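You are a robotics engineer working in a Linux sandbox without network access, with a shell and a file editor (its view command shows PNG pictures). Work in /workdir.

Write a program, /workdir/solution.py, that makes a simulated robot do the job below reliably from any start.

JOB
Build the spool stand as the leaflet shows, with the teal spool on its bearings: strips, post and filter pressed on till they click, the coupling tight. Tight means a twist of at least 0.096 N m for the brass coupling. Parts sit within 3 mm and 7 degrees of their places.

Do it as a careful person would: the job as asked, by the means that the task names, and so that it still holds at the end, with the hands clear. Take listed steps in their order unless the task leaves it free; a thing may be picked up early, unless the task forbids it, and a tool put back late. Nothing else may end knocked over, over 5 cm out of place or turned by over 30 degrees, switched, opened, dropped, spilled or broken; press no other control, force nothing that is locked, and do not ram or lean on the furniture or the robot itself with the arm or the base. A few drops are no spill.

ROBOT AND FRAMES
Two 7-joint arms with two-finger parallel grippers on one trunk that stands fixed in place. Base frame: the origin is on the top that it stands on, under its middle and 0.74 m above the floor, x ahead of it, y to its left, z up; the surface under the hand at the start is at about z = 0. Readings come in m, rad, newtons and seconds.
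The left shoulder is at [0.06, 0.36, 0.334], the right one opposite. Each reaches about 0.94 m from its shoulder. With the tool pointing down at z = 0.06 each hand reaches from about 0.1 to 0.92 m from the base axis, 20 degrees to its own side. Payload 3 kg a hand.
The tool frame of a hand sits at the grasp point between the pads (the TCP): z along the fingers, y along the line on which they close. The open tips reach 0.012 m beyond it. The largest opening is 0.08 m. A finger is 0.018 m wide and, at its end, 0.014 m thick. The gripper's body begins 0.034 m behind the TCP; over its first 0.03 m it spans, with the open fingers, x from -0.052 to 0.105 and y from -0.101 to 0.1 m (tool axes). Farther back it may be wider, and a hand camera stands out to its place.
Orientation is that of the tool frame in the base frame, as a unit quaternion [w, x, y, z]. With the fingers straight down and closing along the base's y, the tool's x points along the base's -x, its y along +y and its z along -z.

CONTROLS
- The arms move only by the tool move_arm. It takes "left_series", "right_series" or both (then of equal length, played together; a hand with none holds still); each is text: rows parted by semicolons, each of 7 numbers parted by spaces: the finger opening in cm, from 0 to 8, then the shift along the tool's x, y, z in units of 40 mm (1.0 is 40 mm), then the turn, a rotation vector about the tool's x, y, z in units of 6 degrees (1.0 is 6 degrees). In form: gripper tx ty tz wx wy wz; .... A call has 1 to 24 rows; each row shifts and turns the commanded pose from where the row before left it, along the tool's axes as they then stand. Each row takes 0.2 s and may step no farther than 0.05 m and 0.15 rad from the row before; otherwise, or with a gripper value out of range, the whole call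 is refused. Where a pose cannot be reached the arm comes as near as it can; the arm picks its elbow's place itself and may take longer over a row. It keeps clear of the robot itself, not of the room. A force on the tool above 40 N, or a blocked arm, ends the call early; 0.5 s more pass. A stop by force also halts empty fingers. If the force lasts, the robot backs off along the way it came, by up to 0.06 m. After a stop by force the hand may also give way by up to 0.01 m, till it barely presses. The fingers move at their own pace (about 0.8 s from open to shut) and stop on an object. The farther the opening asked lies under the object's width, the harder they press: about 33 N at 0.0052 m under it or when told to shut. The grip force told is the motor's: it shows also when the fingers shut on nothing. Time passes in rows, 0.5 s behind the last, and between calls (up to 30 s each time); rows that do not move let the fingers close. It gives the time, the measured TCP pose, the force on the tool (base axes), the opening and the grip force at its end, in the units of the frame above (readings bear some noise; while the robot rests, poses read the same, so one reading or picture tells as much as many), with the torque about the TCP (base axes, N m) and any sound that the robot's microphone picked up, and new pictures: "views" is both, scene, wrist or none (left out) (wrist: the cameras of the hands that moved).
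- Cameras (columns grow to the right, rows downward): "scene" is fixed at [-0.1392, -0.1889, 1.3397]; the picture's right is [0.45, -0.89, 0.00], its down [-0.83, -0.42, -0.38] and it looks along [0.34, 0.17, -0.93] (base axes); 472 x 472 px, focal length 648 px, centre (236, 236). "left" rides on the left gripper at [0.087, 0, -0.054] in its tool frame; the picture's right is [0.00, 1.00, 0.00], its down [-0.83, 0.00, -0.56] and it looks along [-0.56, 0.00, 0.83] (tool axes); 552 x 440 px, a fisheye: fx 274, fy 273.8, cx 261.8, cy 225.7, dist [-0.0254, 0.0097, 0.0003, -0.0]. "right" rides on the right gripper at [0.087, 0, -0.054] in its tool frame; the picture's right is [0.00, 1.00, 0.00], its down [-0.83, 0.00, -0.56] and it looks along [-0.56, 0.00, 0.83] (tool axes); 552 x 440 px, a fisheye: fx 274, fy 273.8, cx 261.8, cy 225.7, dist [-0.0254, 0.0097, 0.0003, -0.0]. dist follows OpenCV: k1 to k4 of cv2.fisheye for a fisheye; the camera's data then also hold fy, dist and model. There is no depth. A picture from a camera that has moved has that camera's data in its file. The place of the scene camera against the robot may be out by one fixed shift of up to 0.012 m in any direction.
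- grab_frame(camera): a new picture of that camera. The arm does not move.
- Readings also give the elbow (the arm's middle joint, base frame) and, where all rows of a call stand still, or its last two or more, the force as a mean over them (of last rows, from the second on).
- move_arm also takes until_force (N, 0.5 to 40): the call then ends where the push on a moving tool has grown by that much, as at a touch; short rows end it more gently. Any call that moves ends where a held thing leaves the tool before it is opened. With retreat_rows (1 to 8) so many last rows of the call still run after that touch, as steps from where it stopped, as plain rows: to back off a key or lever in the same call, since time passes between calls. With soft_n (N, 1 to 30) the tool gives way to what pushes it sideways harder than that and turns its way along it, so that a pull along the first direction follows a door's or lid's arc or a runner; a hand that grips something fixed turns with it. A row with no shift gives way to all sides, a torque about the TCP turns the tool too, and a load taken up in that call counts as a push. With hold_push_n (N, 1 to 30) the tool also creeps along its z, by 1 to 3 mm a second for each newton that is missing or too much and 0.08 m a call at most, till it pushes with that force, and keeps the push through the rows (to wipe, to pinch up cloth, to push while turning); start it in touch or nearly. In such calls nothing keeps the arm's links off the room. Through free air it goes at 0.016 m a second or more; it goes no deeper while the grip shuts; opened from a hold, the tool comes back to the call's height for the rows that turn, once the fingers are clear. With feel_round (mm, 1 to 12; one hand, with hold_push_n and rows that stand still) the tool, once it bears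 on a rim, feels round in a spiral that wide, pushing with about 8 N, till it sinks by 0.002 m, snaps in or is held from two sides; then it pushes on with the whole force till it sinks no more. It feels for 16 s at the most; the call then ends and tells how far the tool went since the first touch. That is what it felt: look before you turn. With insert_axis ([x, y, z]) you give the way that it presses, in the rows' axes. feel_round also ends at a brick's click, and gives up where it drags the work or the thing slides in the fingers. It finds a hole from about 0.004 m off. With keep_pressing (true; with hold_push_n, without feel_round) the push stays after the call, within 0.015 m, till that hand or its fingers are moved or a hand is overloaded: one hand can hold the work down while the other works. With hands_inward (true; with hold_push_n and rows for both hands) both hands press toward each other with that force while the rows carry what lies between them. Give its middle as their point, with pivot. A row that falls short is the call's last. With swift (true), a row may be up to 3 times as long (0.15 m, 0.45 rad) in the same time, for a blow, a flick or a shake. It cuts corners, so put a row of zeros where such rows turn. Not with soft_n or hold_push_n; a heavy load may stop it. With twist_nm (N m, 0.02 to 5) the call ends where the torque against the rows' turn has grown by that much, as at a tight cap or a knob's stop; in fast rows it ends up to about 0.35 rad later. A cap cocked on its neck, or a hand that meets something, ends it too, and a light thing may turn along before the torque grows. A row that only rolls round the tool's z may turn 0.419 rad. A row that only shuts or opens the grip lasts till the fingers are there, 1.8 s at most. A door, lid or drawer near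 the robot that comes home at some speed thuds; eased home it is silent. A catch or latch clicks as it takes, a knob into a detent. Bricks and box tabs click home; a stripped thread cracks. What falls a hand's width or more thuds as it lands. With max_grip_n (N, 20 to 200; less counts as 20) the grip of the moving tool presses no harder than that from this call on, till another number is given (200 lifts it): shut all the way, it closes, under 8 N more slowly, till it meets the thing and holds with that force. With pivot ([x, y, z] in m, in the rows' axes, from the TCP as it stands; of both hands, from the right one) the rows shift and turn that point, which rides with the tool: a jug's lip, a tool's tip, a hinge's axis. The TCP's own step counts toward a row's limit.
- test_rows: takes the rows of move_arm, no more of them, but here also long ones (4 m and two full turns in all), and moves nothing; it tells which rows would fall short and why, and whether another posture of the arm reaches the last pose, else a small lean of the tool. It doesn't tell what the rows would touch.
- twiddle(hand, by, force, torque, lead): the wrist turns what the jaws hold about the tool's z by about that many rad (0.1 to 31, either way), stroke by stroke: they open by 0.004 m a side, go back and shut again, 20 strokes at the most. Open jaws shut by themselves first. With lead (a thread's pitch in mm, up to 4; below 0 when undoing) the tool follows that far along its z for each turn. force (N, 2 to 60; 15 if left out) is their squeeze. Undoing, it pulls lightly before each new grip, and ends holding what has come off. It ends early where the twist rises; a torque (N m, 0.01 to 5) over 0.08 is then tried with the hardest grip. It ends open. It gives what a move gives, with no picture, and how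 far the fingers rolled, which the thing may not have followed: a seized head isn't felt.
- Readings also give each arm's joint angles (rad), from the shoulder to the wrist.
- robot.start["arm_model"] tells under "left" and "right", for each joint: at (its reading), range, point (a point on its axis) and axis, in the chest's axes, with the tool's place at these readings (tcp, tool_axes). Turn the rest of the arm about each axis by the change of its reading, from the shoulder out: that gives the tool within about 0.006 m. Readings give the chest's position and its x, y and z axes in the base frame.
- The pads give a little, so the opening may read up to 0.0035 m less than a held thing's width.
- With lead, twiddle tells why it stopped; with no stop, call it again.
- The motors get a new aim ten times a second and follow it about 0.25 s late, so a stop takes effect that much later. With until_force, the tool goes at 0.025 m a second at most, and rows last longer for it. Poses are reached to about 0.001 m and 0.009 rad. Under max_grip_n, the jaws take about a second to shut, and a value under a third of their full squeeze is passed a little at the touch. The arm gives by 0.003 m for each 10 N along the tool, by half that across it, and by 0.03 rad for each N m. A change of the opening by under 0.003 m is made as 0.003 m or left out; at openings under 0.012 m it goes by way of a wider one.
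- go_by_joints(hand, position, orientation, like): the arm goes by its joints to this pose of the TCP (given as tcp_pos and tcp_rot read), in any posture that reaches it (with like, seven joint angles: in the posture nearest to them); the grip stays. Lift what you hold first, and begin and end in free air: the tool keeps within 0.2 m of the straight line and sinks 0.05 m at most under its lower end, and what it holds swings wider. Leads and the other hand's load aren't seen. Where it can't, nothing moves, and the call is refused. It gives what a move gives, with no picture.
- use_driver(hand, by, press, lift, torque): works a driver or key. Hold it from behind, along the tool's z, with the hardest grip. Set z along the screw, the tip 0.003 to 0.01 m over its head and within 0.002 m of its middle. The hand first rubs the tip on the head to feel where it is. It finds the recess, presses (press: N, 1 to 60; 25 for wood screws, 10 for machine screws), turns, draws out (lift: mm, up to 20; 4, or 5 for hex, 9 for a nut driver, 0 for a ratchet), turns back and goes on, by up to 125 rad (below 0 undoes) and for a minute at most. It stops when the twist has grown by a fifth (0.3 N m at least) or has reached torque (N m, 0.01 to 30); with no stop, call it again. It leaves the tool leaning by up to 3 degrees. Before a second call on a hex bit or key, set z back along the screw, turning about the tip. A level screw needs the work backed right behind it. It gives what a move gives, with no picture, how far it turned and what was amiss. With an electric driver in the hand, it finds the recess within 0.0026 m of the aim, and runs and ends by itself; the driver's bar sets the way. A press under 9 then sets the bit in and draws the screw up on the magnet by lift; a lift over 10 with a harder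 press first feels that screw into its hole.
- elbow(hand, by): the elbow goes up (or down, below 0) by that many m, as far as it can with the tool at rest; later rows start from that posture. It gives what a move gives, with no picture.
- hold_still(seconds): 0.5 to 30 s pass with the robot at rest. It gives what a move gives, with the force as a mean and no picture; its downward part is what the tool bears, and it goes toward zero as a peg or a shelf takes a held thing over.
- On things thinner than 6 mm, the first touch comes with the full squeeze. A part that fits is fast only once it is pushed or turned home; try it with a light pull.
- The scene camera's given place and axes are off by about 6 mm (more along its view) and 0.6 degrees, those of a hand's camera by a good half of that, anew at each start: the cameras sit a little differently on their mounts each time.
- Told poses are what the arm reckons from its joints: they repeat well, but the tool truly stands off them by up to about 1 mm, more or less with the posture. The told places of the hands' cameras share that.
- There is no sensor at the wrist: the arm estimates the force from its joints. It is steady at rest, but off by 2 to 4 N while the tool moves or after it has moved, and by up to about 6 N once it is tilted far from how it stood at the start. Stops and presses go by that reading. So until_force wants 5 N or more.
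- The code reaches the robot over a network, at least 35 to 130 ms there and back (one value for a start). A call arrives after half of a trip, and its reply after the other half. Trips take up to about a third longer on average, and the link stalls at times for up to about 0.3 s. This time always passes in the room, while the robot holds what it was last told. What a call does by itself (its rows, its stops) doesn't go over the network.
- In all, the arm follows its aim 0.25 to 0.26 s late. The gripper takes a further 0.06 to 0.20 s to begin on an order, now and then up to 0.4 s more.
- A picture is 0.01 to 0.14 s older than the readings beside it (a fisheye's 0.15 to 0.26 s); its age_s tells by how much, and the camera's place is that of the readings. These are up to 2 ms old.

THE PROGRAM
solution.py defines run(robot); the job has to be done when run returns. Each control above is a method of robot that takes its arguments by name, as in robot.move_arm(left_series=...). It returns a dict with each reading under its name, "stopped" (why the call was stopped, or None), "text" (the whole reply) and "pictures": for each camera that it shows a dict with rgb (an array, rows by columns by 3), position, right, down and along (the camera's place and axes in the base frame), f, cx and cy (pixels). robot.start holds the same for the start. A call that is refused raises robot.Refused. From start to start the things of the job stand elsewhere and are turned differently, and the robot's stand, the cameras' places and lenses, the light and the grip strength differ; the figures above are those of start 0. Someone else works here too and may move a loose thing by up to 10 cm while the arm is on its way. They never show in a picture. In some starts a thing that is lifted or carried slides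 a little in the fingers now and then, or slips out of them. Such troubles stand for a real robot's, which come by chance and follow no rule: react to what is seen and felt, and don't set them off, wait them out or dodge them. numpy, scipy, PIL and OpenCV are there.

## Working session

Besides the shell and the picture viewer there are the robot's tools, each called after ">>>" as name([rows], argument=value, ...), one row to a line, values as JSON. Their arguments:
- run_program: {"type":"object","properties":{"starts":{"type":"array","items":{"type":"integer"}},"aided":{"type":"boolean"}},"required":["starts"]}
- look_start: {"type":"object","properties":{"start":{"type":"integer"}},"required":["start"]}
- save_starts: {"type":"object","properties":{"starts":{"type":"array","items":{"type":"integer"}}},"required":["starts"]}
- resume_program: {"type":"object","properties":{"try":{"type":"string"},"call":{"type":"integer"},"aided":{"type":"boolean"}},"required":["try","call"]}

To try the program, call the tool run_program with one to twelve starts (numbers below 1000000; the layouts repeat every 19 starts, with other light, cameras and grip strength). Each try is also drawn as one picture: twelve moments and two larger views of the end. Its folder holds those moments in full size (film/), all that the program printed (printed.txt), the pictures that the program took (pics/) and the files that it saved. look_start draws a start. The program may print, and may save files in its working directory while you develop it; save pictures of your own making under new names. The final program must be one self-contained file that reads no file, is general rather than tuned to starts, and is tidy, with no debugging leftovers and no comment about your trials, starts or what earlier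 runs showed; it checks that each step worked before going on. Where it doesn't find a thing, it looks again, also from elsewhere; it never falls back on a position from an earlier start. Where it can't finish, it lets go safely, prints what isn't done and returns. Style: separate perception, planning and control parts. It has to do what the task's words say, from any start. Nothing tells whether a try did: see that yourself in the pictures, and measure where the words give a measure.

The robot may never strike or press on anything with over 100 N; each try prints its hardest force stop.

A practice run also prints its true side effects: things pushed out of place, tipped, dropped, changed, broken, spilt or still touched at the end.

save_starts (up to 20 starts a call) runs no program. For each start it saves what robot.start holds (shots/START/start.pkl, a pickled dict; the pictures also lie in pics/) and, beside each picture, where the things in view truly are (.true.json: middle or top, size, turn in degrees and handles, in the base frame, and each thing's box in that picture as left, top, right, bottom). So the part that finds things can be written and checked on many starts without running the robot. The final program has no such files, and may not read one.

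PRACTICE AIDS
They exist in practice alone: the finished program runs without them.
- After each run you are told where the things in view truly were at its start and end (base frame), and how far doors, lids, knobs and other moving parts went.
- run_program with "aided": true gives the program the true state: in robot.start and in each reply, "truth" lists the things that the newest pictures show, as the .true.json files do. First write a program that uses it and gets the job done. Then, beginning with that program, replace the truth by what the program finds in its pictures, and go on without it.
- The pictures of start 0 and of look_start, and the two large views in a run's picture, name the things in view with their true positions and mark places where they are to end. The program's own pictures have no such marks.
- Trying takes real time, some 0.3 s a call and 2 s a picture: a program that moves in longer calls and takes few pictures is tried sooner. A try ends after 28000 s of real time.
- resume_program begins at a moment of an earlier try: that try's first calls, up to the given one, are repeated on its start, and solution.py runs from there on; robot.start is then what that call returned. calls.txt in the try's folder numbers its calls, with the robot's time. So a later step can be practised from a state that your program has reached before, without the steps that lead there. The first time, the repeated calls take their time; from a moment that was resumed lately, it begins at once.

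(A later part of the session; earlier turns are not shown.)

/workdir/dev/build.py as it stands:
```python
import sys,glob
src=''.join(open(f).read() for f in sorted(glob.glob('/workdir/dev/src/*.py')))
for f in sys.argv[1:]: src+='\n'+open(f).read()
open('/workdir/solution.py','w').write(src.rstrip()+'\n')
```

```bash
cd /workdir; cat dev/src/70_skills.py dev/src/80_task.py dev/harness.py; cat dev/last.sh dev/brief.sh
```

```text
# ======================================================================================
# Control: picking up, handing over and moving things on the table
# ======================================================================================

def grip(arm, part, grasp):
    """Shuts the fingers on the part and checks its width."""
    arm.set_grip(0)
    if not grasp.width - 5 * MM < arm.opening < max(grasp.width + 2 * MM, grasp.opening - 6 * MM):
        raise Trouble(f"the {arm.side} hand shut to {arm.opening / MM:.1f} mm on the {part.name}")


def come_down(crew, part, pick):
    """Brings the open fingers round the part, led by the hand's camera; gives the arm."""
    arm, grasp = crew.arms[pick.side], pick.grasp
    part.hand_to(None, part.pose() @ pick.symmetry, *LYING)
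    crew.cell.hints = [part.middle()]
    arm.set_grip(grasp.opening)
    crew.travel(pick.side, pick.line.first, pick.line.postures)
    for height in (PICK_HEIGHT, 0.025):
        arm.way_out = [shift(z=PICK_HEIGHT) @ part.pose() @ grasp.pose]
        arm.reach(shift(z=height) @ part.pose() @ grasp.pose)
        crew.sight([pick.side], [part], pick.side)
        goal = part.pose() @ grasp.pose
        if pick.line.clearance.of_hand(np.array([shift(z=0.025) @ goal, goal])).min() < -2.5 * MM:
            raise Trouble(f"the {part.name} has come too near to something else")
    arm.reach(shift(z=0.025) @ goal, goal, step=0.005, until_force=10)
    return arm


def pick_up(crew, part, pick):
    arm = come_down(crew, part, pick)
    grip(arm, part, pick.grasp)
    part.grasp, part.origin = pick.grasp, (pick, part.pose())
    part.hand_to(pick.side, inverse(pick.grasp.pose), *GRIPPED)
    arm.leave()
    crew.sight([pick.side], [part], pick.side)


def lay(crew, part, pose):
    """Lays a part that is held as it was picked up on the table at that pose."""
    arm, goal = crew.arms[part.carrier], pose @ part.grasp.pose
    line = plan_put_down(crew.cell, crew.kinematics, arm.side, part, part.grasp, pose)
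    if not line:
        raise Trouble(f"there is no room to put the {part.name} down")
    crew.travel(arm.side, line.first, line.postures)
    arm.way_out = [shift(z=PICK_HEIGHT) @ goal]
    arm.reach(shift(z=0.02) @ goal)
    arm.line(goal, step=0.004, until_force=6)
    arm.set_grip(part.grasp.opening)
    part.hand_to(None, pose, *LYING)
    crew.cell.hints = [part.middle()]
    arm.leave()
    crew.sight([arm.side], [part], arm.side)


def slide(crew, part, pick, goal):
    """Moves a part over the table: gripped, or else under the pressure of the finger tips."""
    arm, grasp = come_down(crew, part, pick), pick.grasp
    if grasp.width:
        grip(arm, part, grasp)
    pressure = shift(z=0 if grasp.width else -2.5 * MM)
    goal = shift(z=part.pose()[2, 3] - goal[2, 3]) @ goal @ pick.symmetry
    arm.line(pressure @ arm.aim, pressure @ goal @ grasp.pose, step=0.006)
    part.hand_to(None, inverse(pressure) @ arm.aim @ inverse(grasp.pose), *LYING)
    arm.set_grip(grasp.opening)
    arm.way_out = [shift(z=PICK_HEIGHT) @ arm.aim]
    arm.leave()
    crew.sight([pick.side], [part], pick.side)


def move_aside(crew, part, pick, pose):
    if pick.grasp in HANDLING[part.name].slides:
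        slide(crew, part, pick, pose)
    else:
        pick_up(crew, part, pick)
        lay(crew, part, pose @ pick.symmetry)


def hand_over(crew, part, grasp):
    """Passes a part to the other hand, which takes it with that grasp."""
    giver, taker = crew.arms[part.carrier], crew.arms[OTHER[part.carrier]]
    clearances = {giver.side: crew.clearance(giver.side), taker.side: crew.clearance(taker.side, grasp.opening)}
    plan = plan_handover(clearances, giver.side, inverse(part.place.pose), grasp, crew.rng)
    if not plan:
        raise Trouble("there is no room for a hand-over")
    pose, giving, taking = plan
    taker.set_grip(grasp.opening)
    crew.gather((giver.side, giving, (0, 0, 0)), (taker.side, taking, -0.08 * (pose @ grasp.pose)[:3, 2]))
    taker.way_out = [taker.aim]
    for distance in (HANDOVER_RUN, 0.028):
        taker.reach(part.pose(crew.tools()) @ grasp.pose @ shift(z=-distance))
        views = crew.sight(SIDES, [part.doubt(*GRIPPED)], taker.side)
        if not room_between(part.grasp, grasp, inverse(part.place.pose), slack=1.5 * MM):
            raise Trouble(f"the {part.name} has slid too far for the other hand")
    goal = part.pose(views[0].tools) @ grasp.pose
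    taker.reach(goal @ shift(z=-0.028), goal, step=0.005, until_force=10)
    grip(taker, part, grasp)
    opening, part.grasp = part.grasp.opening + 4 * MM, grasp
    part.hand_to(taker.side, inverse(grasp.pose), *GRIPPED)
    giver.way_out, taker.way_out = [giver.aim @ shift(z=-HANDOVER_RUN)], []
    giver.set_grip(opening)
    giver.leave()
    crew.sight(SIDES, [part], taker.side)


def put_back(crew, part):
    pick, pose = part.origin
    if part.carrier != pick.side:
        hand_over(crew, part, pick.grasp)
    lay(crew, part, pose)


def place_base(crew):
    """If both arms cannot work well at the base where it lies, slides it to where they can."""
    cell = crew.cell
    plan = plan_drag(cell, crew.kinematics)
    if plan and cell.carried():
        put_back(crew, cell.carried())
        plan = plan_drag(cell, crew.kinematics)
    if plan:
        pick, goal, in_the_way = plan
        for part in in_the_way:
            shifting = plan_shifting(cell, crew.kinematics, part, lambda pose: 0, swept(BASE, cell.base.pose(), goal))
            if not shifting:
                raise Trouble(f"the {part.name} is in the base's way")
            move_aside(crew, part, *shifting[1:])
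        slide(crew, cell.base, pick, goal)
        if apart(cell.base.pose(), goal)[0] > 12 * MM:
            raise Trouble("the base has not come to its place")
    cell.workplace = cell.base.pose()


def make_room(crew, seat):
    """No hand gets to the seat: moves aside what lies in the way, or else has the base placed anew."""
    clearing = plan_clearing(crew.cell, crew.kinematics, seat)
    if not clearing:
        crew.cell.workplace = None
        raise Trouble(f"there is no way to the {seat.name}'s place")
    move_aside(crew, *clearing)


def take(crew, seat):
    """Picks up a part for the seat; if none lies well for that, brings one to a better place."""
    cell, kinematics, parts = crew.cell, crew.kinematics, crew.cell.lying(seat.name)
    if not parts:
        raise Trouble(f"no {seat.name} is to be found")
    fittings = all_fittings(cell, kinematics, seat)
    if not fittings:
        return make_room(crew, seat)
    plans = [(cost, pick, part) for part in parts for cost, pick, _ in plan_transfers(cell, kinematics, part, fittings)]
    cost, pick, part = min(plans, key=lambda plan: plan[0], default=(np.inf, None, None))
    for other in parts if cost > AWKWARD else ():
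        def cost_at(pose):
            return min([plan[0] for plan in plan_transfers(cell, kinematics, other, fittings, pose)], default=np.inf)

        shifting = plan_shifting(cell, kinematics, other, cost_at)
        if shifting and shifting[0] + 1 < cost:
            return move_aside(crew, other, *shifting[1:])
    if not pick:
        raise Trouble(f"no hand can get at the {seat.name}")
    pick_up(crew, part, pick)


def fetch(crew, seat):
    """Gets a part for the seat into a hand that can fit it; gives the part and the fitting."""
    cell, handling = crew.cell, HANDLING[seat.name]
    for _ in range(10):
        part = cell.carried()
        if not part:
            take(crew, seat)
            continue
        tool = inverse(part.place.pose)
        if part.grasp in handling.holds and np.all(np.less(apart(tool, part.grasp.pose), (5 * MM, 15 * DEG))):
            for fitting in plan_fittings(cell, crew.kinematics, seat, part.carrier, [part.grasp], part):
                return part, fitting
        rooms = {hold: room_between(part.grasp, hold, tool) for hold in handling.holds if part.grasp in handling.picks}
        fittings = plan_fittings(cell, crew.kinematics, seat, OTHER[part.carrier], [hold for hold in rooms if rooms[hold]])
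        if fittings:
            hand_over(crew, part, min(fittings, key=lambda way: way.cost + tightness(rooms[way.hold])).hold)
        else:
            put_back(crew, part)
    raise Trouble(f"no hand gets a good hold on the {seat.name}")


# ======================================================================================
# Control: the job as a whole
# ======================================================================================

PATIENCE = 6            # how many troubles one step may have


def do_step(crew, step):
    cell = crew.cell
    seat = seat_of(cell, step)
    if cell.carried() and (cell.carried().name != seat.name or step in cell.fitted):
        put_back(crew, cell.carried())
    if step in cell.fitted:
        part, fitting = cell.fitted[step], cheapest(all_fittings(cell, crew.kinematics, seat))
        if not fitting:
            raise Trouble(f"there is no way to the {seat.name}")
        crew.arms[fitting.side].set_grip(fitting.hold.opening)
    else:
        part, fitting = fetch(crew, seat)
    job = Job(crew, part, seat, fitting)
    job.bring()
    FITTERS[seat.name](job)
    cell.done.add(step)


def back_off(crew):
    """Forgets what has slipped out of a hand, opens the hands that carry nothing, and gets both out of close quarters."""
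    for arm in crew.arms.values():
        part = crew.cell.held_by(arm.side)
        if part and arm.opening < part.grasp.width / 2:
            crew.cell.lose(part, arm.pose[:3, 3])
        if arm.grip == 0 and not crew.cell.held_by(arm.side):
            arm.set_grip(arm.opening + 8 * MM)
    for arm in crew.arms.values():
        arm.leave()


def recover(crew):
    back_off(crew)
    review(crew)


def persist(crew, task, recovery=recover):
    """Does a task; after a trouble, recovers and starts it anew."""
    for troubles in range(PATIENCE):
        crew.note_troubles(troubles)
        try:
            if troubles:
                recovery(crew)
            return task(crew)
        except Trouble as trouble:
            print(f"Trouble: {trouble}.")
    raise Trouble("there have been too many troubles")


def do_next_step(crew):
    cell = crew.cell
    if cell.workplace is None or np.dot(apart(cell.workplace, cell.base.pose()), (1, 0.1)) > 0.025:
        place_base(crew)
    do_step(crew, next(step for step in STEPS if step not in cell.done))


def run(robot):
    crew = Crew(robot)
    try:
        persist(crew, take_stock, start_over)
        while len(crew.cell.done) < len(STEPS):
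            persist(crew, do_next_step)
    except Trouble as trouble:
        print(f"Giving up: {trouble}. Not done:", ", ".join(step[0] for step in STEPS if step not in crew.cell.done))
    for side in SIDES:
        crew.rise(side)
# ---- dev harness ----
import pickle, time, os, traceback
np.set_printoptions(precision=3, suppress=True, linewidth=170)
_log = None
CALLS = [0]; TROUBLES = [0]; MAX_TROUBLES = 2
def log(*a):
    global _log
    if _log is None: _log = open('log.txt', 'w')
    print(f"[{CALLS[0]}]", *a, file=_log, flush=True)
exec(open('/workdir/dev/dbg.py').read())
_call = Link.call
def _logged(self, name, **kw):
    try:
        r = _call(self, name, **kw)
    except Trouble as t:
        log('REFUSED', name, t, {k: np.round(v, 3) if isinstance(v, list) else v for k, v in kw.items()}, [np.round(self.readings[s + '_joint angles'], 2) for s in SIDES]); raise
    CALLS[0] += 1
    if name not in ('grab_frame', 'hold_still'):
        sd = kw.get('hand') or ('left' if 'left_series' in kw else 'right')
        extra = [l for l in r['text'].split('\n') if l and not l.startswith(('left_', 'right_', 'clock', 'chest', 'truth', 'head', 'stopped')) and 'joints allow' not in l]
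        opts = {k: v for k, v in kw.items() if k not in ('left_series', 'right_series', 'position', 'orientation', 'like', 'hand')}
        miss = np.abs(np.array(r[sd + '_joint angles']) - kw['like']).max() if 'like' in kw else 0
        log(f"  t={r['clock']:.1f}", name[:4], sd[0], np.round(np.array(r[sd + '_tcp_pos']) / MM, 1), 'F', np.round(r[sd + '_wrist_force'], 1), f"w{r[sd + '_gripper_width'] / MM:.1f} g{r[sd + '_grasp_force']:.0f}", opts or '', f"miss{miss:.2f}" if miss > 0.1 else '', r['stopped'] or '', *extra)
    return r
Link.call = _logged
_look = Crew.look
def _looked(self, *sides, **kw):
    V = _look(self, *sides, **kw)
    for v in V:
        v.tag = f"{CALLS[0]:04d}_{v.side}"
    return V
Crew.look = _looked
_View = View.__init__
def _vinit(self, picture, *a):
    _View(self, picture, *a); self.picture = picture
View.__init__ = _vinit
def dump_views(name, V, crew):
    pickle.dump(dict(S=[dict(pic=v.picture, side=v.side, tools={s: t.prior for s, t in v.tools.items()}, openings=v.openings) for v in V], state=state_of(crew)), open(name + '.pkl', 'wb'))
def save_im(name, im): cv2.imwrite(name + '.png', np.ascontiguousarray(im[..., ::-1]))
def state_of(crew):
    c = crew.cell
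    return dict(le=c.left_edge, fe=c.far_edge, fx=(c.fixtures.poses, c.fixtures.halves), calls=CALLS[0], fitted={k: c.parts.index(p) for k, p in c.fitted.items()}, stands=(c.stands.poses, c.stands.halves), hints=c.hints, workplace=c.workplace, done=c.done, troubles=crew.troubles, ways={s: a.way_out for s, a in crew.arms.items()},
                origins=[p.origin and (p.origin[0].side, all_grasps(p).index(p.origin[0].grasp), p.origin[1]) for p in c.parts],
                priors=[p.place.prior for p in c.parts], grasps=[p.grasp and all_grasps(p).index(p.grasp) for p in c.parts], rng=pickle.dumps(crew.rng),
                parts=[(p.kind.name, c.parts.index(p.carrier) if isinstance(p.carrier, Body) else p.carrier, p.place.pose, p.place.spread) for p in c.parts],
                lenses={s: (l.pose, l.spread) for s, l in crew.lenses.items()}, arms={s: (a.aim, a.grip) for s, a in crew.arms.items()},
                readings={k: v for k, v in crew.link.readings.items() if k not in ('pictures', 'truth')})
def checkpoint(crew, name):
    pickle.dump(state_of(crew), open(f'ck_{name}.pkl', 'wb')); log('CHECKPOINT', name)
def restored(robot, path):
    d = pickle.load(open(path, 'rb'))
    robot_start = dict(d['readings']); robot_start.update(robot.start)
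    class R:
        start = robot_start
        def __getattr__(self, k): return getattr(robot, k)
    crew = Crew(R()); restore_state(crew, d); CALLS[0] = d['calls']
    for s, (aim, grip) in d['arms'].items(): crew.arms[s].aim, crew.arms[s].grip = aim, grip
    return crew
def guarded(body):
    def run(robot):
        box = {}
        try:
            body(robot, box)
        except Exception as e:
            log(traceback.format_exc()); print('failed:', e)
            if 'crew' in box: checkpoint(box['crew'], 'fail')
    return run
_fit = fit
SAVE_FITS = [True]
def fit(views, bodies, others=(), reaches=(9, 5, 2.5, 2)):
    edges = _fit(views, bodies, others, reaches)
    import inspect
    who = [f.function for f in inspect.stack()[1:4]]
    if SAVE_FITS[0] and 'find' not in who and 'find_leaflet' not in who and 0 < len(views) <= 4 and 'revise' not in who and all(hasattr(v, 'tag') for v in views):
        os.makedirs('fits', exist_ok=True)
        for v in views:
            try: save_im('fits/' + v.tag, draw(v, edges, 560))
            except Exception as e: log('draw', e)
        pickle.dump(dict(S=[dict(pic=v.picture, side=v.side, tools={s: t.prior for s, t in v.tools.items()}, openings=v.openings) for v in views], state=state_of(CREW[0]), truth=CREW[0].link.readings.get('truth')), open('fits/' + views[-1].tag + '.pkl', 'wb'))
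        log('   fit', *[f"{getattr(b, 'name', '?')[:2]} {agreement(edges, b):.2f} n{sum(len(e.index) for e in edges if e.body is b)} {np.round(b.place.offset() / np.repeat([MM, DEG], 3), 1) if b.name != 'bearing' or b.carrier in SIDES or len(bodies) == 1 else ''}" for b in bodies if hasattr(b, 'name')], *[s[0] + str(np.round(t.offset()[:3] / MM, 1)) for s, t in views[-1].tools.items() if t.spread.max() > 1e-6 and len(views) > 1])
    return edges
CREW = [None]
_Crew = Crew.__init__
def _cinit(self, robot):
    _Crew(self, robot); CREW[0] = self
Crew.__init__ = _cinit

NAMES = dict(base='stand base', frame='side frame', bearing='ball bearing', strip='cover strip', post='guide post', coupling='brass coupling', filter='dust filter', spool='teal')
_sight = Crew.sight
def _sighted(self, sides, parts, trusted):
    V = _sight(self, sides, parts, trusted); T = self.link.readings.get('truth'); out = []
    for p in parts if T else ():
        m = p.middle(V[0].tools); c = [np.array(t['centre']) for t in T if NAMES[p.name] in t['name']]
        if c: out.append(f"{p.name}{np.round((m - min(c, key=lambda x: np.linalg.norm(x - m))) / MM, 1)}")
    if out: log('   err', *out)
    return V
Crew.sight = _sighted
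def traced(name):
    f = globals()[name]
    def g(*a, **k):
        log('>>', name, *[getattr(x, 'step', None) or getattr(x, 'name', None) or (x if isinstance(x, (tuple, str)) else '') or (f"{x.side} tilt{x.grasp.tilt} c{x.cost:.1f}" if isinstance(x, Pick) else f"tilt{x.tilt} {np.round(x.pose[:3, 3] / MM)}" if isinstance(x, Grasp) else '') for x in a[1:]])
        if name == 'back_off' and TROUBLES[0] >= MAX_TROUBLES: raise SystemError('early stop')
        if name in ('do_step', 'place_base', 'back_off'): checkpoint(CREW[0], f'{CALLS[0]:04d}')
        try: return f(*a, **k)
        except Trouble as t:
            if not getattr(t, 'told', 0): t.told = 1; TROUBLES[0] += 1; log('TROUBLE', t, '@', '<'.join(f'{x.name}:{x.lineno}' for x in traceback.extract_tb(t.__traceback__)[::-1] if x.name not in ('g', '_logged', '_sighted')))
            raise
    globals()[name] = g
for _n in 'do_step place_base back_off review pick_up lay slide hand_over put_back take_stock look_at'.split(): traced(_n)
_revise = revise
def revise(cell, views):
    if views: dump_views('rev_' + views[-1].tag, views, CREW[0])
    b = cell.base.pose(); _revise(cell, views); log('   revise base', pp(inverse(b) @ cell.base.pose()))
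_bring = Job.bring
def _brought(self):
    checkpoint(self.crew, f'{CALLS[0]:04d}'); log('>> bring', self.seat.step, self.arm.side, f'tilt{self.fitting.hold.tilt} c{self.fitting.cost:.1f}'); _bring(self)
Job.bring = _brought
_lose = Cell.lose
def _lost(self, part, near): log('LOSE', part.name, np.round(near, 3)); _lose(self, part, near)
Cell.lose = _lost
_enter = Cell.enter
def _entered(self, kind, pose): log('enter', kind.name, pp(pose)); return _enter(self, kind, pose)
Cell.enter = _entered
_run = run
def run(robot):
    import glob
    global Crew, take_stock
    t0 = time.time()
    if robot.start['clock'] > 0:
        me = os.getcwd().rsplit('_start', 1)[1]
        for f in sorted(glob.glob(f'/workdir/runs/*_start{me}/ck_[0-9]*.pkl'), reverse=True):
            r = pickle.load(open(f, 'rb'))['readings']
            if -0.3 < robot.start['clock'] - r['clock'] < 31 and max(np.abs(np.subtract(r[s + '_tcp_pos'], robot.start[s + '_tcp_pos'])).max() for s in SIDES) < 2e-3: break
        else: return print('no checkpoint', robot.start['clock'])
        crew = restored(robot, f); log('from', f); crew.was_troubled = crew.troubles and 'back_off' in open(os.path.dirname(f) + '/log.txt').read().split('CHECKPOINT ' + f[-8:-4])[0][-200:]
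        Crew = lambda robot: crew
        def take_stock(crew):
            if crew.was_troubled or any(a.way_out for a in crew.arms.values()): persist(crew, recover)
    try: _run(robot)
    except Exception as e:
        log(traceback.format_exc()); print('crashed:', repr(e))
    checkpoint(CREW[0], f'{CALLS[0]:04d}'); log('END', len(CREW[0].cell.done), f'{time.time() - t0:.0f}s'); print('done', len(CREW[0].cell.done), 'calls', CALLS[0])
#!/bin/bash
# last.sh start [from call] [to call] [width] : log of the newest run of that start
d=$(ls -d /workdir/runs/*_start$1 | tail -1); echo $d
awk -v n=${2:-0} -v m=${3:-99999} '/^\[[0-9]+\]/{c=substr($1,2)+0} c>=n && c<=m' $d/log.txt | grep -v '^ *[~^]*$' | sed "s#stopped in row \([0-9]*\) ([a-z]* hand): the force on the tool changed by as much as was asked; the commanded pose now lies on the row.s line, as far along as the tool got#STOP\1#g; s/  */ /g; s/\[ /[/g; s/ \]/]/g" | cut -c1-${4:-200}
#!/bin/bash
# brief.sh start.. : the main events of the newest run of each start
for s in "$@"; do d=$(ls -d /workdir/runs/*_start$s | tail -1); echo "== $d"
grep -E 'TROUBLE|LOSE|REFUSED|END|Error|thud|crack|>> (lay|slide|put_back)|NOTE' $d/log.txt | sed 's/  */ /g' | cut -c1-230; done
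```

```bash
cd /workdir; cat dev/src/60_arm.py dev/src/65_crew.py dev/src/68_survey.py
```

```text
# ======================================================================================
# Control: moving one arm
# ======================================================================================

class Link:
    """The line to the robot; keeps its latest readings and counts the clicks that it has heard."""

    def __init__(self, robot):
        self.robot = robot
        self.readings = dict(robot.start)
        self.clicks = 0

    def call(self, name, **arguments):
        try:
            reply = getattr(self.robot, name)(**arguments)
        except self.robot.Refused as refusal:
            raise Trouble(f"{name} was refused: {refusal}") from None
        self.readings.update(reply)
        self.clicks += bool(re.search(r"heard:.*(snap|click)", reply.get("text", "")))
        return reply


class Arm:
    """One arm: its readings, its grip and its straight and joint moves."""

    def __init__(self, link, side):
        self.link, self.side = link, side
        self.kinematics = Kinematics(side, link.readings)
        self.aim = self.pose            # the commanded pose, as far as it can be told
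        self.grip = self.opening        # the opening last commanded
        self.way_out = []               # the poses by which the hand gets out of close quarters

    def reading(self, name):
        return np.array(self.link.readings[f"{self.side}_{name}"])

    @property
    def pose(self):
        return pose_of(Rotation.from_quat(np.roll(self.reading("tcp_rot"), -1)).as_matrix(), self.reading("tcp_pos"))

    @property
    def joints(self):
        return self.reading("joint angles")

    @property
    def opening(self):
        return float(self.reading("gripper_width"))

    def check_grip(self):
        if self.grip == 0 and self.opening < 3 * MM:
            raise Trouble(f"the {self.side} hand is shut and empty")

    def play(self, poses, grips=None, **options):
        """Sends the poses as rows; gives the last reply."""
        rows, before = [], self.aim
        for pose, grip in zip(poses, grips or [self.grip] * len(poses)):
            step = inverse(before) @ pose
            numbers = [np.clip(grip * 100, 0, 8), *step[:3, 3] / 0.04, *rotvec(step) / (6 * DEG)]
            rows.append(" ".join(f"{n:.5f}" for n in numbers))
            before, self.grip = pose, grip
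        for first in range(0, len(rows), 24):
            reply = self.link.call("move_arm", **{f"{self.side}_series": "; ".join(rows[first:first + 24])}, **options)
            if reply["stopped"]:
                break
        distance, angle = apart(self.pose, before)
        gave_way = reply["stopped"] or distance > 12 * MM or angle > 4 * DEG
        self.aim = blend(before, self.pose, 1 if gave_way else 0.4)
        self.check_grip()
        return reply

    def line(self, *goals, step=0.025, **options):
        """Moves straight through the goals, by this step for each row."""
        poses = [p for a, b in zip((self.aim, *goals), goals) for p in between(a, b, step, min(0.12, step * 12))]
        return self.play(poses, **options)

    def reach(self, *goals, **options):
        """A straight move that has to arrive."""
        reply = self.line(*goals, **options)
        distance, angle = apart(self.pose, goals[-1])
        if reply["stopped"] or distance > 5 * MM or angle > 3 * DEG:
            raise Trouble(f"the {self.side} arm ended {distance / MM:.0f} mm short: {reply['stopped']}")

    def creep(self, goal, run):
        """Comes to the goal along the run (a shift in the base frame) in short moves, each of which sharpens the aim."""
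        for share in np.linspace(1, 0, 5):
            self.reach(shift(*-share * np.asarray(run)) @ goal, step=0.006)

    def advance(self, vector, step=0.002, **options):
        """Shifts the hand by a vector in the base frame."""
        return self.line(shift(*vector) @ self.aim, step=step, **options)

    def set_grip(self, opening, force=200):
        """Opens or shuts the fingers and waits for them."""
        return self.play([self.aim] * 2, [opening] * 2, max_grip_n=force)

    def leave(self):
        """Gets out of close quarters, slowly at first."""
        way, self.way_out = self.way_out, []
        if way:
            self.line(between(self.aim, way[0], 0.02, 1)[0], step=0.005)
            self.line(*way)

    def twiddle(self, angle, torque, pitch):
        """Turns what is between the fingers along its thread and opens them; tells whether it met the torque."""
        reply = self.link.call("twiddle", hand=self.side, by=angle, force=20, torque=torque, lead=pitch / MM)
        self.aim, self.grip = self.pose, self.opening
        return bool(reply["stopped"])

    def swing(self, path):
        """Goes by the joints through these postures, in short legs; a leg that is refused is done in rows."""
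        before = self.joints
        for posture in path:
            legs = int(np.ceil(np.abs((posture - before) / [0.7, 0.6, 0.9, 0.7, 1.2, 1.0, 1.8]).max()))
            for start, joints in itertools.pairwise(np.linspace(before, posture, legs + 1)):
                goal = self.kinematics.tool(joints)
                quaternion = np.roll(Rotation.from_matrix(goal[:3, :3]).as_quat(), 1)
                try:
                    reply = self.link.call("go_by_joints", hand=self.side, position=goal[:3, 3].tolist(),
                                           orientation=quaternion.tolist(), like=joints.tolist())
                except Trouble:
                    self.reach(*self.kinematics.frames(np.linspace(start, joints, 7)[1:])[:, 7])
                    continue
                self.aim = self.pose if reply["stopped"] else goal
                self.check_grip()
                if reply["stopped"]:
                    raise Trouble(f"the {self.side} arm was stopped on its way: {reply['stopped']}")
            before = posture


# ======================================================================================
# Control: both arms in the cell
# ======================================================================================

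CRUISING = 0.19         # the height at which the hands cross the table

# Spreads of a part between the pads: just gripped, measured, and after it has slid.
GRIPPED = (2, 0.4, 2, 1.5, 4, 1.5)
HELD = (0.5, 0.2, 0.5, 1, 1.5, 1)
SLIPPED = (6, 0.4, 6, 2, 15, 2)


class Crew:
    """Both arms and their cameras, with what is known of the cell."""

    def __init__(self, robot):
        self.link = Link(robot)
        self.arms = {side: Arm(self.link, side) for side in SIDES}
        self.kinematics = {side: arm.kinematics for side, arm in self.arms.items()}
        self.homes = {side: arm.joints for side, arm in self.arms.items()}
        self.rng = np.random.default_rng(0)
        self.waiting_postures = {side: waiting_postures(self.kinematics[side], self.rng) for side in SIDES}
        self.troubles = 0       # how often the task at hand has failed
        self.forget()

    def forget(self):
        self.lenses = {side: Guess(LENS, (5, 0.6)) for side in SIDES}
        self.cell = Cell({side: arm.pose for side, arm in self.arms.items()})

    def note_troubles(self, troubles):
        """The more often a task has failed, the more readily it is tried in other ways."""
        self.troubles = troubles
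        for kinematics in self.kinematics.values():
            kinematics.whim, kinematics.taste = 0.7 * troubles, self.rng.normal(size=7)

    def tools(self, trusted=None):
        """Where the hands are told to be; a fit leaves the trusted one there and takes all else from it."""
        return {side: Guess(arm.pose, (0, 0) if side == trusted else (1.2, 0.15) if trusted else (0.4, 0.08))
                for side, arm in self.arms.items()}

    def look(self, *sides, trusted=None):
        """New views from these hands, taken once the arms have come to rest."""
        self.link.call("hold_still", seconds=0.5)
        tools, openings = self.tools(trusted), {side: arm.opening for side, arm in self.arms.items()}
        return [View(self.link.call("grab_frame", camera=side)["pictures"][side], side, self.lenses[side], tools, openings)
                for side in sides]

    def clearance(self, side, opening=None):
        """The clearance of an arm as if the other were not there."""
        part = self.cell.held_by(side)
        load = part.shape.boxes.moved(part.place.pose) if part else Boxes()
        return Clearance(self.kinematics[side], opening or self.arms[side].opening, self.cell.obstacles(), load)

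    def clearance_now(self, side, postures=None):
        """The clearance of an arm with the other where it stands, or else in these postures."""
        other = OTHER[side]
        return self.clearance(side).beside(self.clearance(other), self.arms[other].joints if postures is None else postures)

    def rise(self, side):
        """Lifts a hand that is low straight up, as far as that is free."""
        arm = self.arms[side]
        if arm.pose[2, 3] < CRUISING - 0.03:
            posture = plan_run(self.clearance_now(side), arm.joints, (0, 0, CRUISING - arm.pose[2, 3]))[-1]
            lift = arm.kinematics.tool(posture)[2, 3] - arm.pose[2, 3]
            if lift > 0.01:
                arm.line(shift(z=lift) @ arm.aim, step=0.035)

    def make_way(self, side, postures, wanted=0.05):
        """Takes this arm away from where the other one is going to be in these postures; tells whether it is away."""
        arm = self.arms[side]
        later = self.clearance_now(side, postures)
        crossed = (arm.pose[1, 3] - self.kinematics[OTHER[side]].frames(postures)[:, 7, 1, 3]) * arm.kinematics.shoulder[1] < 0
        if later.from_other_arm(arm.joints)[0] > wanted and not crossed.any():
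            return True
        self.rise(side)
        now, options = self.clearance_now(side), self.waiting_postures[side]
        options = options[np.argsort(arm.kinematics.strain(options) + np.linalg.norm(options - arm.joints, axis=1))]
        clear = (posture for posture in options if later.from_other_arm(posture)[0] > wanted and now.of(posture).min() > 0.03)
        for posture in itertools.islice(clear, 5):
            path = plan_path(now, arm.joints, posture, self.rng, 120)
            if path:
                arm.swing(path)
                return True
        return False

    def clear_the_way(self, side, goal, then):
        """Has the other arm make way for this one to go to the goal and on; if they hem each other in, this one gives way first."""
        arm, other = self.arms[side], self.arms[OTHER[side]]
        for wanted in (0.05, 0.03, 0.012):
            path = plan_path(self.clearance(side), arm.joints, goal, self.rng)
            if not path:
                break
            if self.make_way(other.side, [*along([arm.joints, *path]), *then], wanted):
                return
            self.make_way(side, [other.joints], 0.065)
        raise NoWay(f"no way can be cleared for the {side} arm")

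    def travel(self, side, posture, then=(), make_way=True, run_in=None):
        """Brings an arm to a posture, with room to go on through the postures that follow.

        The last stretch is straight: it comes from that shift away, or else from above.
        """
        arm = self.arms[side]
        goal = arm.kinematics.tool(posture)
        run_in = (0, 0, max(CRUISING - goal[2, 3], 0)) if run_in is None else run_in
        if np.linalg.norm((goal - arm.pose)[:2, 3]) > 0.13:
            self.rise(side)
        if make_way:
            self.clear_the_way(side, plan_run(self.clearance(side), posture, run_in)[-1], [posture, *then[::-2]])
        clearance = self.clearance_now(side)
        before = plan_run(clearance, posture, run_in)[-1]
        path = plan_path(clearance, arm.joints, before, self.rng) or plan_path(clearance, arm.joints, before, self.rng, wanted=0.012)
        if not path or clearance.from_other_arm(posture)[0] < -8 * MM:
            raise NoWay(f"the {side} arm finds no free way")
        arm.swing(path)
        if apart(arm.aim, goal)[0] > 1 * MM:
            arm.reach(goal, step=0.03)

    def gather(self, *goals):
        """Brings the arms to postures near each other; a goal is (side, posture, run_in). The one nearer the trunk goes first."""
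        inner, outer = sorted(goals, key=lambda goal: self.kinematics[goal[0]].frames(goal[1])[0, 5:, 0, 3].mean())
        for first, second in ((inner, outer), (outer, inner)):
            with contextlib.suppress(NoWay):
                self.travel(first[0], first[1], run_in=first[2])
                return self.travel(second[0], second[1], make_way=False, run_in=second[2])
        raise NoWay("the arms find no free ways to each other")

    def go_and_look(self, side, target, distances, slants, penalty):
        """Takes a camera to where it has the target in sight; tells whether there is such a place."""
        postures = plan_looks(self.clearance(side), viewpoints(target, distances, slants), penalty, self.arms[side].joints)
        for posture in itertools.islice(postures, 0, 15, 3):
            with contextlib.suppress(NoWay):
                self.travel(side, posture)
                return True
        return False

    def sight(self, sides, parts, trusted):
        """Takes pictures and corrects the places of the parts by them; those that lie or are held have to be there."""
        views = self.look(*sides, trusted=trusted)
        loose = {part: SLIPPED if part.carrier else NUDGED for part in parts if not isinstance(part.carrier, Part)}
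        edges = track(views, parts, self.cell.parts, loose)
        for part in loose:
            part.doubt(*HELD if part.carrier else LYING)
            if agreement(edges, part) < 0.4 and (in_sight(edges, part) or not part.carrier):
                raise Trouble(f"the {part.name} is not where it should be")
        return views


# ======================================================================================
# Control: looking round
# ======================================================================================

def survey(crew):
    """Pictures of the whole table from above, two with each hand; after a trouble, from other places."""
    def overhead(side, y):
        x, z, tilt = (0.4, 0.32, 30 * DEG) + crew.rng.uniform(-1, 1, 3) * (0.04, 0.025, 6 * DEG) * min(crew.troubles, 1)
        crew.arms[side].reach(shift(x, y, z) @ DOWN @ turn(y=tilt), step=0.04)
        return crew.look(side)[0]

    left, right = max(0.33, crew.arms["left"].pose[1, 3]), crew.arms["right"].pose[1, 3]
    views = [overhead("right", right - 0.03), overhead("left", max(left - 0.22, right + 0.27)), overhead("left", left)]
    return views + [overhead("right", min(right + 0.18, left - 0.3))]


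def look_from_round(crew, side, target, distances, rounds):
    """Views of the target by one hand, one for each round's slants, from directions that differ."""
    views = []
    for slants in rounds:
        def penalty(tool):
            return 8 * tool[2, 3] + sum(3 * max(0, 1.6 - apart(tool, view.tools[side].pose)[1]) for view in views)

        if crew.go_and_look(side, target, distances, slants, penalty):
            views += crew.look(side)
    return views


def calibrate(crew, views):
    """Finds how each camera sits on its hand, by looking at the base from several sides; gives all views."""
    cell = crew.cell
    for side in SIDES:
        views = views + look_from_round(crew, side, cell.base.middle(), (0.15, 0.2, 0.27), ((5, 20), (35, 45), (25, 40)))
    fit(views, [cell.base], cell.parts, (20, 14, 8, 4))
    if agreement(fit(views, cell.lying("base", "frame", "strip"), cell.parts), cell.base) < 0.7:
        raise Trouble("the pictures of the base do not agree")
    for lens in crew.lenses.values():
        lens.prior, lens.spread = lens.pose, lens.spread * 1e-4
    return views


def take_stock(crew):
    """Finds the room's walls and the parts of the kit."""
    first = crew.look(*SIDES)
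    views = survey(crew)
    furnish(crew.cell, views, first)
    for name in ("frame", "strip"):
        find_loose(crew.cell, KINDS[name], views)
    views = calibrate(crew, views)
    for name in ("post", "bearing", "filter", "coupling"):
        find_loose(crew.cell, KINDS[name], views)
    if crew.cell.missing():
        review(crew)


def start_over(crew):
    for side in SIDES:
        crew.travel(side, crew.homes[side])
    crew.forget()


def look_at(crew, target):
    """Two views of a place on the table, a hand's width apart, by an empty hand if one gets there."""
    for side in sorted(SIDES, key=lambda side: (bool(crew.cell.held_by(side)), -target[1] * crew.kinematics[side].shoulder[1])):
        if crew.go_and_look(side, target, (0.22, 0.27, 0.33), (5, 20, 35), lambda tool: 4 * tool[2, 3]):
            arm, views = crew.arms[side], crew.look(side)
            runs = [plan_run(crew.clearance_now(side), arm.joints, apply(spin, (0.07, 0, 0.02)))[-1] for spin in spins(6)]
            arm.line(max(map(arm.kinematics.tool, runs), key=lambda tool: round(apart(tool, arm.aim)[0], 2) - apart(tool, shift(*target))[0] / 9))
            return views + crew.look(side)
    return []


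def review(crew):
    """Looks again at the base and wherever something went amiss, and goes on over the table while a part is missing."""
    cell = crew.cell
    grid = [np.array([x, y, 0]) for x in (0.4, 0.17, 0.62) for y in np.arange(cell.left_edge - 0.14, -0.5, -0.22)]
    places, seen = [cell.base.middle()] + cell.hints, []
    last_hint = places[-1]
    while places or grid and cell.missing():
        place = places.pop() if places else grid.pop(np.argmin([np.linalg.norm(spot - last_hint) for spot in grid]))
        if all(np.linalg.norm((place - other)[:2]) > 0.07 for other in seen):
            seen.append(place)
            revise(cell, look_at(crew, place))
    cell.hints = []
```

```bash
cd /workdir; python3 dev/build.py dev/harness.py; ls dev/x_*; ls runs | tail -5
```

```text
dev/x_bear.py
dev/x_probe.py
dev/x_strip.py
dev/x_survey.py
058_start12
059_start12
060_start12
061_start12
062_start12
```

>>> run_program(starts=[0,1,3,4], aided=true)

```text
start 0: the program ran to its end; ended at 213 s after 117 calls; force stops 0; side effects: none; picture: runs/063_start0/film.png
truly, at the start (base frame, m): white stand base middle [0.216, 0.11, 0.007], turned -177.0 degrees; blue side frame middle [0.482, 0.282, 0.012], turned 23.0 degrees; blue side frame middle [0.389, -0.001, 0.012], turned -16.0 degrees; ball bearing middle [0.319, -0.193, 0.015], turned -96.0 degrees; ball bearing middle [0.36, -0.197, 0.015], turned -96.0 degrees; ball bearing middle [0.402, -0.201, 0.015], turned -96.0 degrees; ball bearing middle [0.444, -0.206, 0.015], turned -96.0 degrees; teal filament spool middle [0.448, -0.287, 0.084], turned -10.0 degrees; yellow cover strip middle [0.424, 0.133, 0.005], turned -100.0 degrees; yellow cover strip middle [0.483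, 0.15, 0.005], turned -90.0 degrees; blue guide post middle [0.332, 0.192, 0.01], turned -45.0 degrees; brass coupling middle [0.311, 0.121, 0.009], turned -113.0 degrees; pink dust filter middle [0.118, 0.177, 0.011], turned -51.0 degrees; leaflet middle [0.618, 0.005, 0.133], turned -92.0 degrees; grey spool chock middle [0.448, -0.287, 0.011], turned -100.0 degrees; grey bearing holder middle [0.381, -0.199, 0.008], turned -96.0 degrees
truly, at the end (base frame, m): white stand base middle [0.216, 0.152, 0.007], turned -180.0 degrees; blue side frame middle [0.482, 0.282, 0.012], turned 23.0 degrees; blue side frame middle [0.289, -0.091, 0.012], turned -16.0 degrees; ball bearing middle [0.319, -0.193, 0.015], turned -96.0 degrees; ball bearing middle [0.36, -0.197, 0.015], turned -96.0 degrees; ball bearing middle [0.402, -0.201, 0.015], turned -96.0 degrees; ball bearing middle [0.444, -0.206, 0.015], turned -96.0 degrees; teal filament spool middle [0.448, -0.287, 0.084], turned -10.0 degrees; yellow cover strip middle [0.424, 0.133, 0.005], turned -100.0 degrees; yellow cover strip middle [0.483, 0.15, 0.005], turned -90.0 degrees; blue guide post middle [0.332, 0.192, 0.01], turned -45.0 degrees; pink dust filter middle [0.118, 0.177, 0.011], turned -51.0 degrees; grey bearing holder middle [0.381, -0.199, 0.008], turned -96.0 degrees; leaflet middle [0.618, 0.005, 0.133], turned -92.0 degrees; grey spool chock middle [0.448, -0.287, 0.011], turned -100.0 degrees; purple motor driver middle [0.315, -0.395, 0.011], turned -90.0 degrees
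Trouble: the left hand is shut and empty.
Trouble: the left hand is shut and empty.
crashed: SystemError('early stop')
done 0 calls 117

start 1: the program ran to its end; ended at 143 s after 90 calls; force stops 0; side effects: rs base is still touched; picture: runs/063_start1/film.png
truly, at the start (base frame, m): white stand base middle [0.353, -0.06, 0.007], turned -106.0 degrees; blue side frame middle [0.169, 0.188, 0.012], turned 32.0 degrees; blue side frame middle [0.284, 0.354, 0.012], turned 26.0 degrees; ball bearing middle [0.194, -0.174, 0.015], turned -91.0 degrees; ball bearing middle [0.236, -0.175, 0.015], turned -91.0 degrees; ball bearing middle [0.278, -0.176, 0.015], turned -91.0 degrees; ball bearing middle [0.32, -0.177, 0.015], turned -91.0 degrees; teal filament spool middle [0.375, -0.27, 0.084], turned -13.0 degrees; yellow cover strip middle [0.422, 0.095, 0.005], turned -94.0 degrees; yellow cover strip middle [0.505, 0.147, 0.005], turned -93.0 degrees; blue guide post middle [0.522, 0.307, 0.01], turned -159.0 degrees; brass coupling middle [0.189, 0.099, 0.009], turned -80.0 degrees; pink dust filter middle [0.341, 0.202, 0.011], turned 107.0 degrees; grey spool chock middle [0.375, -0.27, 0.011], turned -103.0 degrees; leaflet middle [0.634, -0.02, 0.133], turned -90.0 degrees; blue radio module middle [0.425, -0.395, 0.007], turned -90.0 degrees
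truly, at the end (base frame, m): white stand base middle [0.306, -0.061, 0.007], turned -101.0 degrees; blue side frame middle [0.169, 0.188, 0.012], turned 32.0 degrees; ball bearing middle [0.194, -0.174, 0.015], turned -91.0 degrees; ball bearing middle [0.236, -0.175, 0.015], turned -91.0 degrees; ball bearing middle [0.278, -0.176, 0.015], turned -91.0 degrees; ball bearing middle [0.32, -0.177, 0.015], turned -91.0 degrees; teal filament spool middle [0.375, -0.27, 0.084], turned -13.0 degrees; yellow cover strip middle [0.422, 0.095, 0.005], turned -94.0 degrees; yellow cover strip middle [0.505, 0.147, 0.005], turned -93.0 degrees; blue guide post middle [0.522, 0.307, 0.01], turned -159.0 degrees; brass coupling middle [0.189, 0.099, 0.009], turned -80.0 degrees; grey bearing holder middle [0.257, -0.175, 0.008], turned -91.0 degrees; grey spool chock middle [0.375, -0.27, 0.011], turned -103.0 degrees; blue radio module middle [0.425, -0.395, 0.007], turned -90.0 degrees; green motor driver middle [0.415, -0.45, 0.011], turned -90.0 degrees; green motor driver middle [0.365, -0.395, 0.011], turned -90.0 degrees
Trouble: the left hand is shut and empty.
Trouble: the left hand shut to 57.5 mm on the base.
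crashed: SystemError('early stop')
done 0 calls 90

start 3: the program ran to its end; ended at 719 s after 627 calls; force stops 0; side effects: none; picture: runs/063_start3/film.png
truly, at the start (base frame, m): white stand base middle [0.329, -0.006, 0.007], turned 87.0 degrees; blue side frame middle [0.478, 0.307, 0.012], turned 112.0 degrees; blue side frame middle [0.364, 0.135, 0.012], turned -92.0 degrees; ball bearing middle [0.174, -0.125, 0.015], turned -103.0 degrees; ball bearing middle [0.215, -0.134, 0.015], turned -103.0 degrees; ball bearing middle [0.256, -0.144, 0.015], turned -103.0 degrees; ball bearing middle [0.297, -0.153, 0.015], turned -103.0 degrees; teal filament spool middle [0.353, -0.26, 0.084], turned -12.0 degrees; yellow cover strip middle [0.428, 0.135, 0.005], turned -93.0 degrees; yellow cover strip middle [0.477, 0.153, 0.005], turned -91.0 degrees; blue guide post middle [0.266, 0.341, 0.01], turned 96.0 degrees; brass coupling middle [0.238, 0.272, 0.009], turned -83.0 degrees; pink dust filter middle [0.29, 0.191, 0.011], turned -32.0 degrees; leaflet middle [0.617, -0.002, 0.133], turned -91.0 degrees; blue radio module middle [0.425, -0.395, 0.007], turned -90.0 degrees; grey spool chock middle [0.353, -0.26, 0.011], turned -102.0 degrees
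truly, at the end (base frame, m): white stand base middle [0.327, 0.005, 0.007], turned 85.0 degrees; blue side frame middle [0.356, 0.027, 0.027], turned 175.0 degrees; blue side frame middle [0.351, -0.023, 0.027], turned -5.0 degrees; ball bearing middle [0.306, -0.023, 0.037], turned -4.0 degrees; ball bearing middle [0.395, -0.032, 0.037], turned -11.0 degrees; ball bearing middle [0.401, 0.026, 0.037], turned 173.0 degrees; ball bearing middle [0.311, 0.034, 0.037], turned 174.0 degrees; teal filament spool middle [0.353, -0.26, 0.084], turned -12.0 degrees; yellow cover strip middle [0.357, 0.039, 0.037], turned -5.0 degrees; yellow cover strip middle [0.477, 0.153, 0.005], turned -91.0 degrees; blue guide post middle [0.266, 0.341, 0.01], turned 96.0 degrees; brass coupling middle [0.238, 0.272, 0.009], turned -83.0 degrees; pink dust filter middle [0.29, 0.191, 0.011], turned -32.0 degrees; grey bearing holder middle [0.236, -0.139, 0.008], turned -103.0 degrees; leaflet middle [0.617, -0.002, 0.133], turned -91.0 degrees; grey spool chock middle [0.353, -0.26, 0.011], turned -102.0 degrees
Trouble: the bearing is not where it should be.
Trouble: the strip does not sit right.
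crashed: SystemError('early stop')
done 6 calls 627

start 4: the program ran to its end; ended at 1406 s after 1044 calls; force stops 0; side effects: rs filter is still touched; picture: runs/063_start4/film.png
truly, at the start (base frame, m): white stand base middle [0.402, -0.024, 0.007], turned -47.0 degrees; blue side frame middle [0.184, -0.017, 0.012], turned -142.0 degrees; blue side frame middle [0.474, 0.269, 0.012], turned 7.0 degrees; ball bearing middle [0.235, -0.171, 0.015], turned -90.0 degrees; ball bearing middle [0.277, -0.171, 0.015], turned -90.0 degrees; ball bearing middle [0.319, -0.171, 0.015], turned -90.0 degrees; ball bearing middle [0.361, -0.171, 0.015], turned -90.0 degrees; teal filament spool middle [0.433, -0.259, 0.084], turned 16.0 degrees; yellow cover strip middle [0.404, 0.16, 0.005], turned -82.0 degrees; yellow cover strip middle [0.466, 0.157, 0.005], turned -90.0 degrees; blue guide post middle [0.308, 0.226, 0.01], turned -23.0 degrees; brass coupling middle [0.3, 0.369, 0.009], turned 173.0 degrees; pink dust filter middle [0.195, 0.112, 0.011], turned -5.0 degrees; grey spool chock middle [0.433, -0.259, 0.011], turned -74.0 degrees; blue radio module middle [0.425, -0.395, 0.007], turned -90.0 degrees; green motor driver middle [0.365, -0.395, 0.011], turned -90.0 degrees
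truly, at the end (base frame, m): white stand base middle [0.344, 0.0, 0.007], turned -47.0 degrees; blue side frame middle [0.308, 0.001, 0.027], turned -137.0 degrees; blue side frame middle [0.342, -0.036, 0.027], turned 43.0 degrees; ball bearing middle [0.339, 0.033, 0.037], turned -14.0 degrees; ball bearing middle [0.273, -0.027, 0.037], turned -139.0 degrees; ball bearing middle [0.311, -0.069, 0.037], turned -136.0 degrees; ball bearing middle [0.378, -0.008, 0.037], turned 41.0 degrees; teal filament spool middle [0.433, -0.259, 0.084], turned 16.0 degrees; yellow cover strip middle [0.3, 0.009, 0.037], turned 43.0 degrees; yellow cover strip middle [0.35, -0.044, 0.037], turned -137.0 degrees; blue guide post middle [0.4, 0.052, 0.042], turned 133.0 degrees; brass coupling middle [0.4, 0.052, 0.083], turned -18.0 degrees; pink dust filter middle [0.4, 0.051, 0.109], turned 133.0 degrees; leaflet middle [0.634, -0.02, 0.133], turned -90.0 degrees; grey bearing holder middle [0.298, -0.171, 0.008], turned -90.0 degrees; grey spool chock middle [0.433, -0.259, 0.011], turned -74.0 degrees
Trouble: the bearing is not where it should be.
Trouble: the filter does not go into its place.
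crashed: SystemError('early stop')
done 10 calls 1044
```

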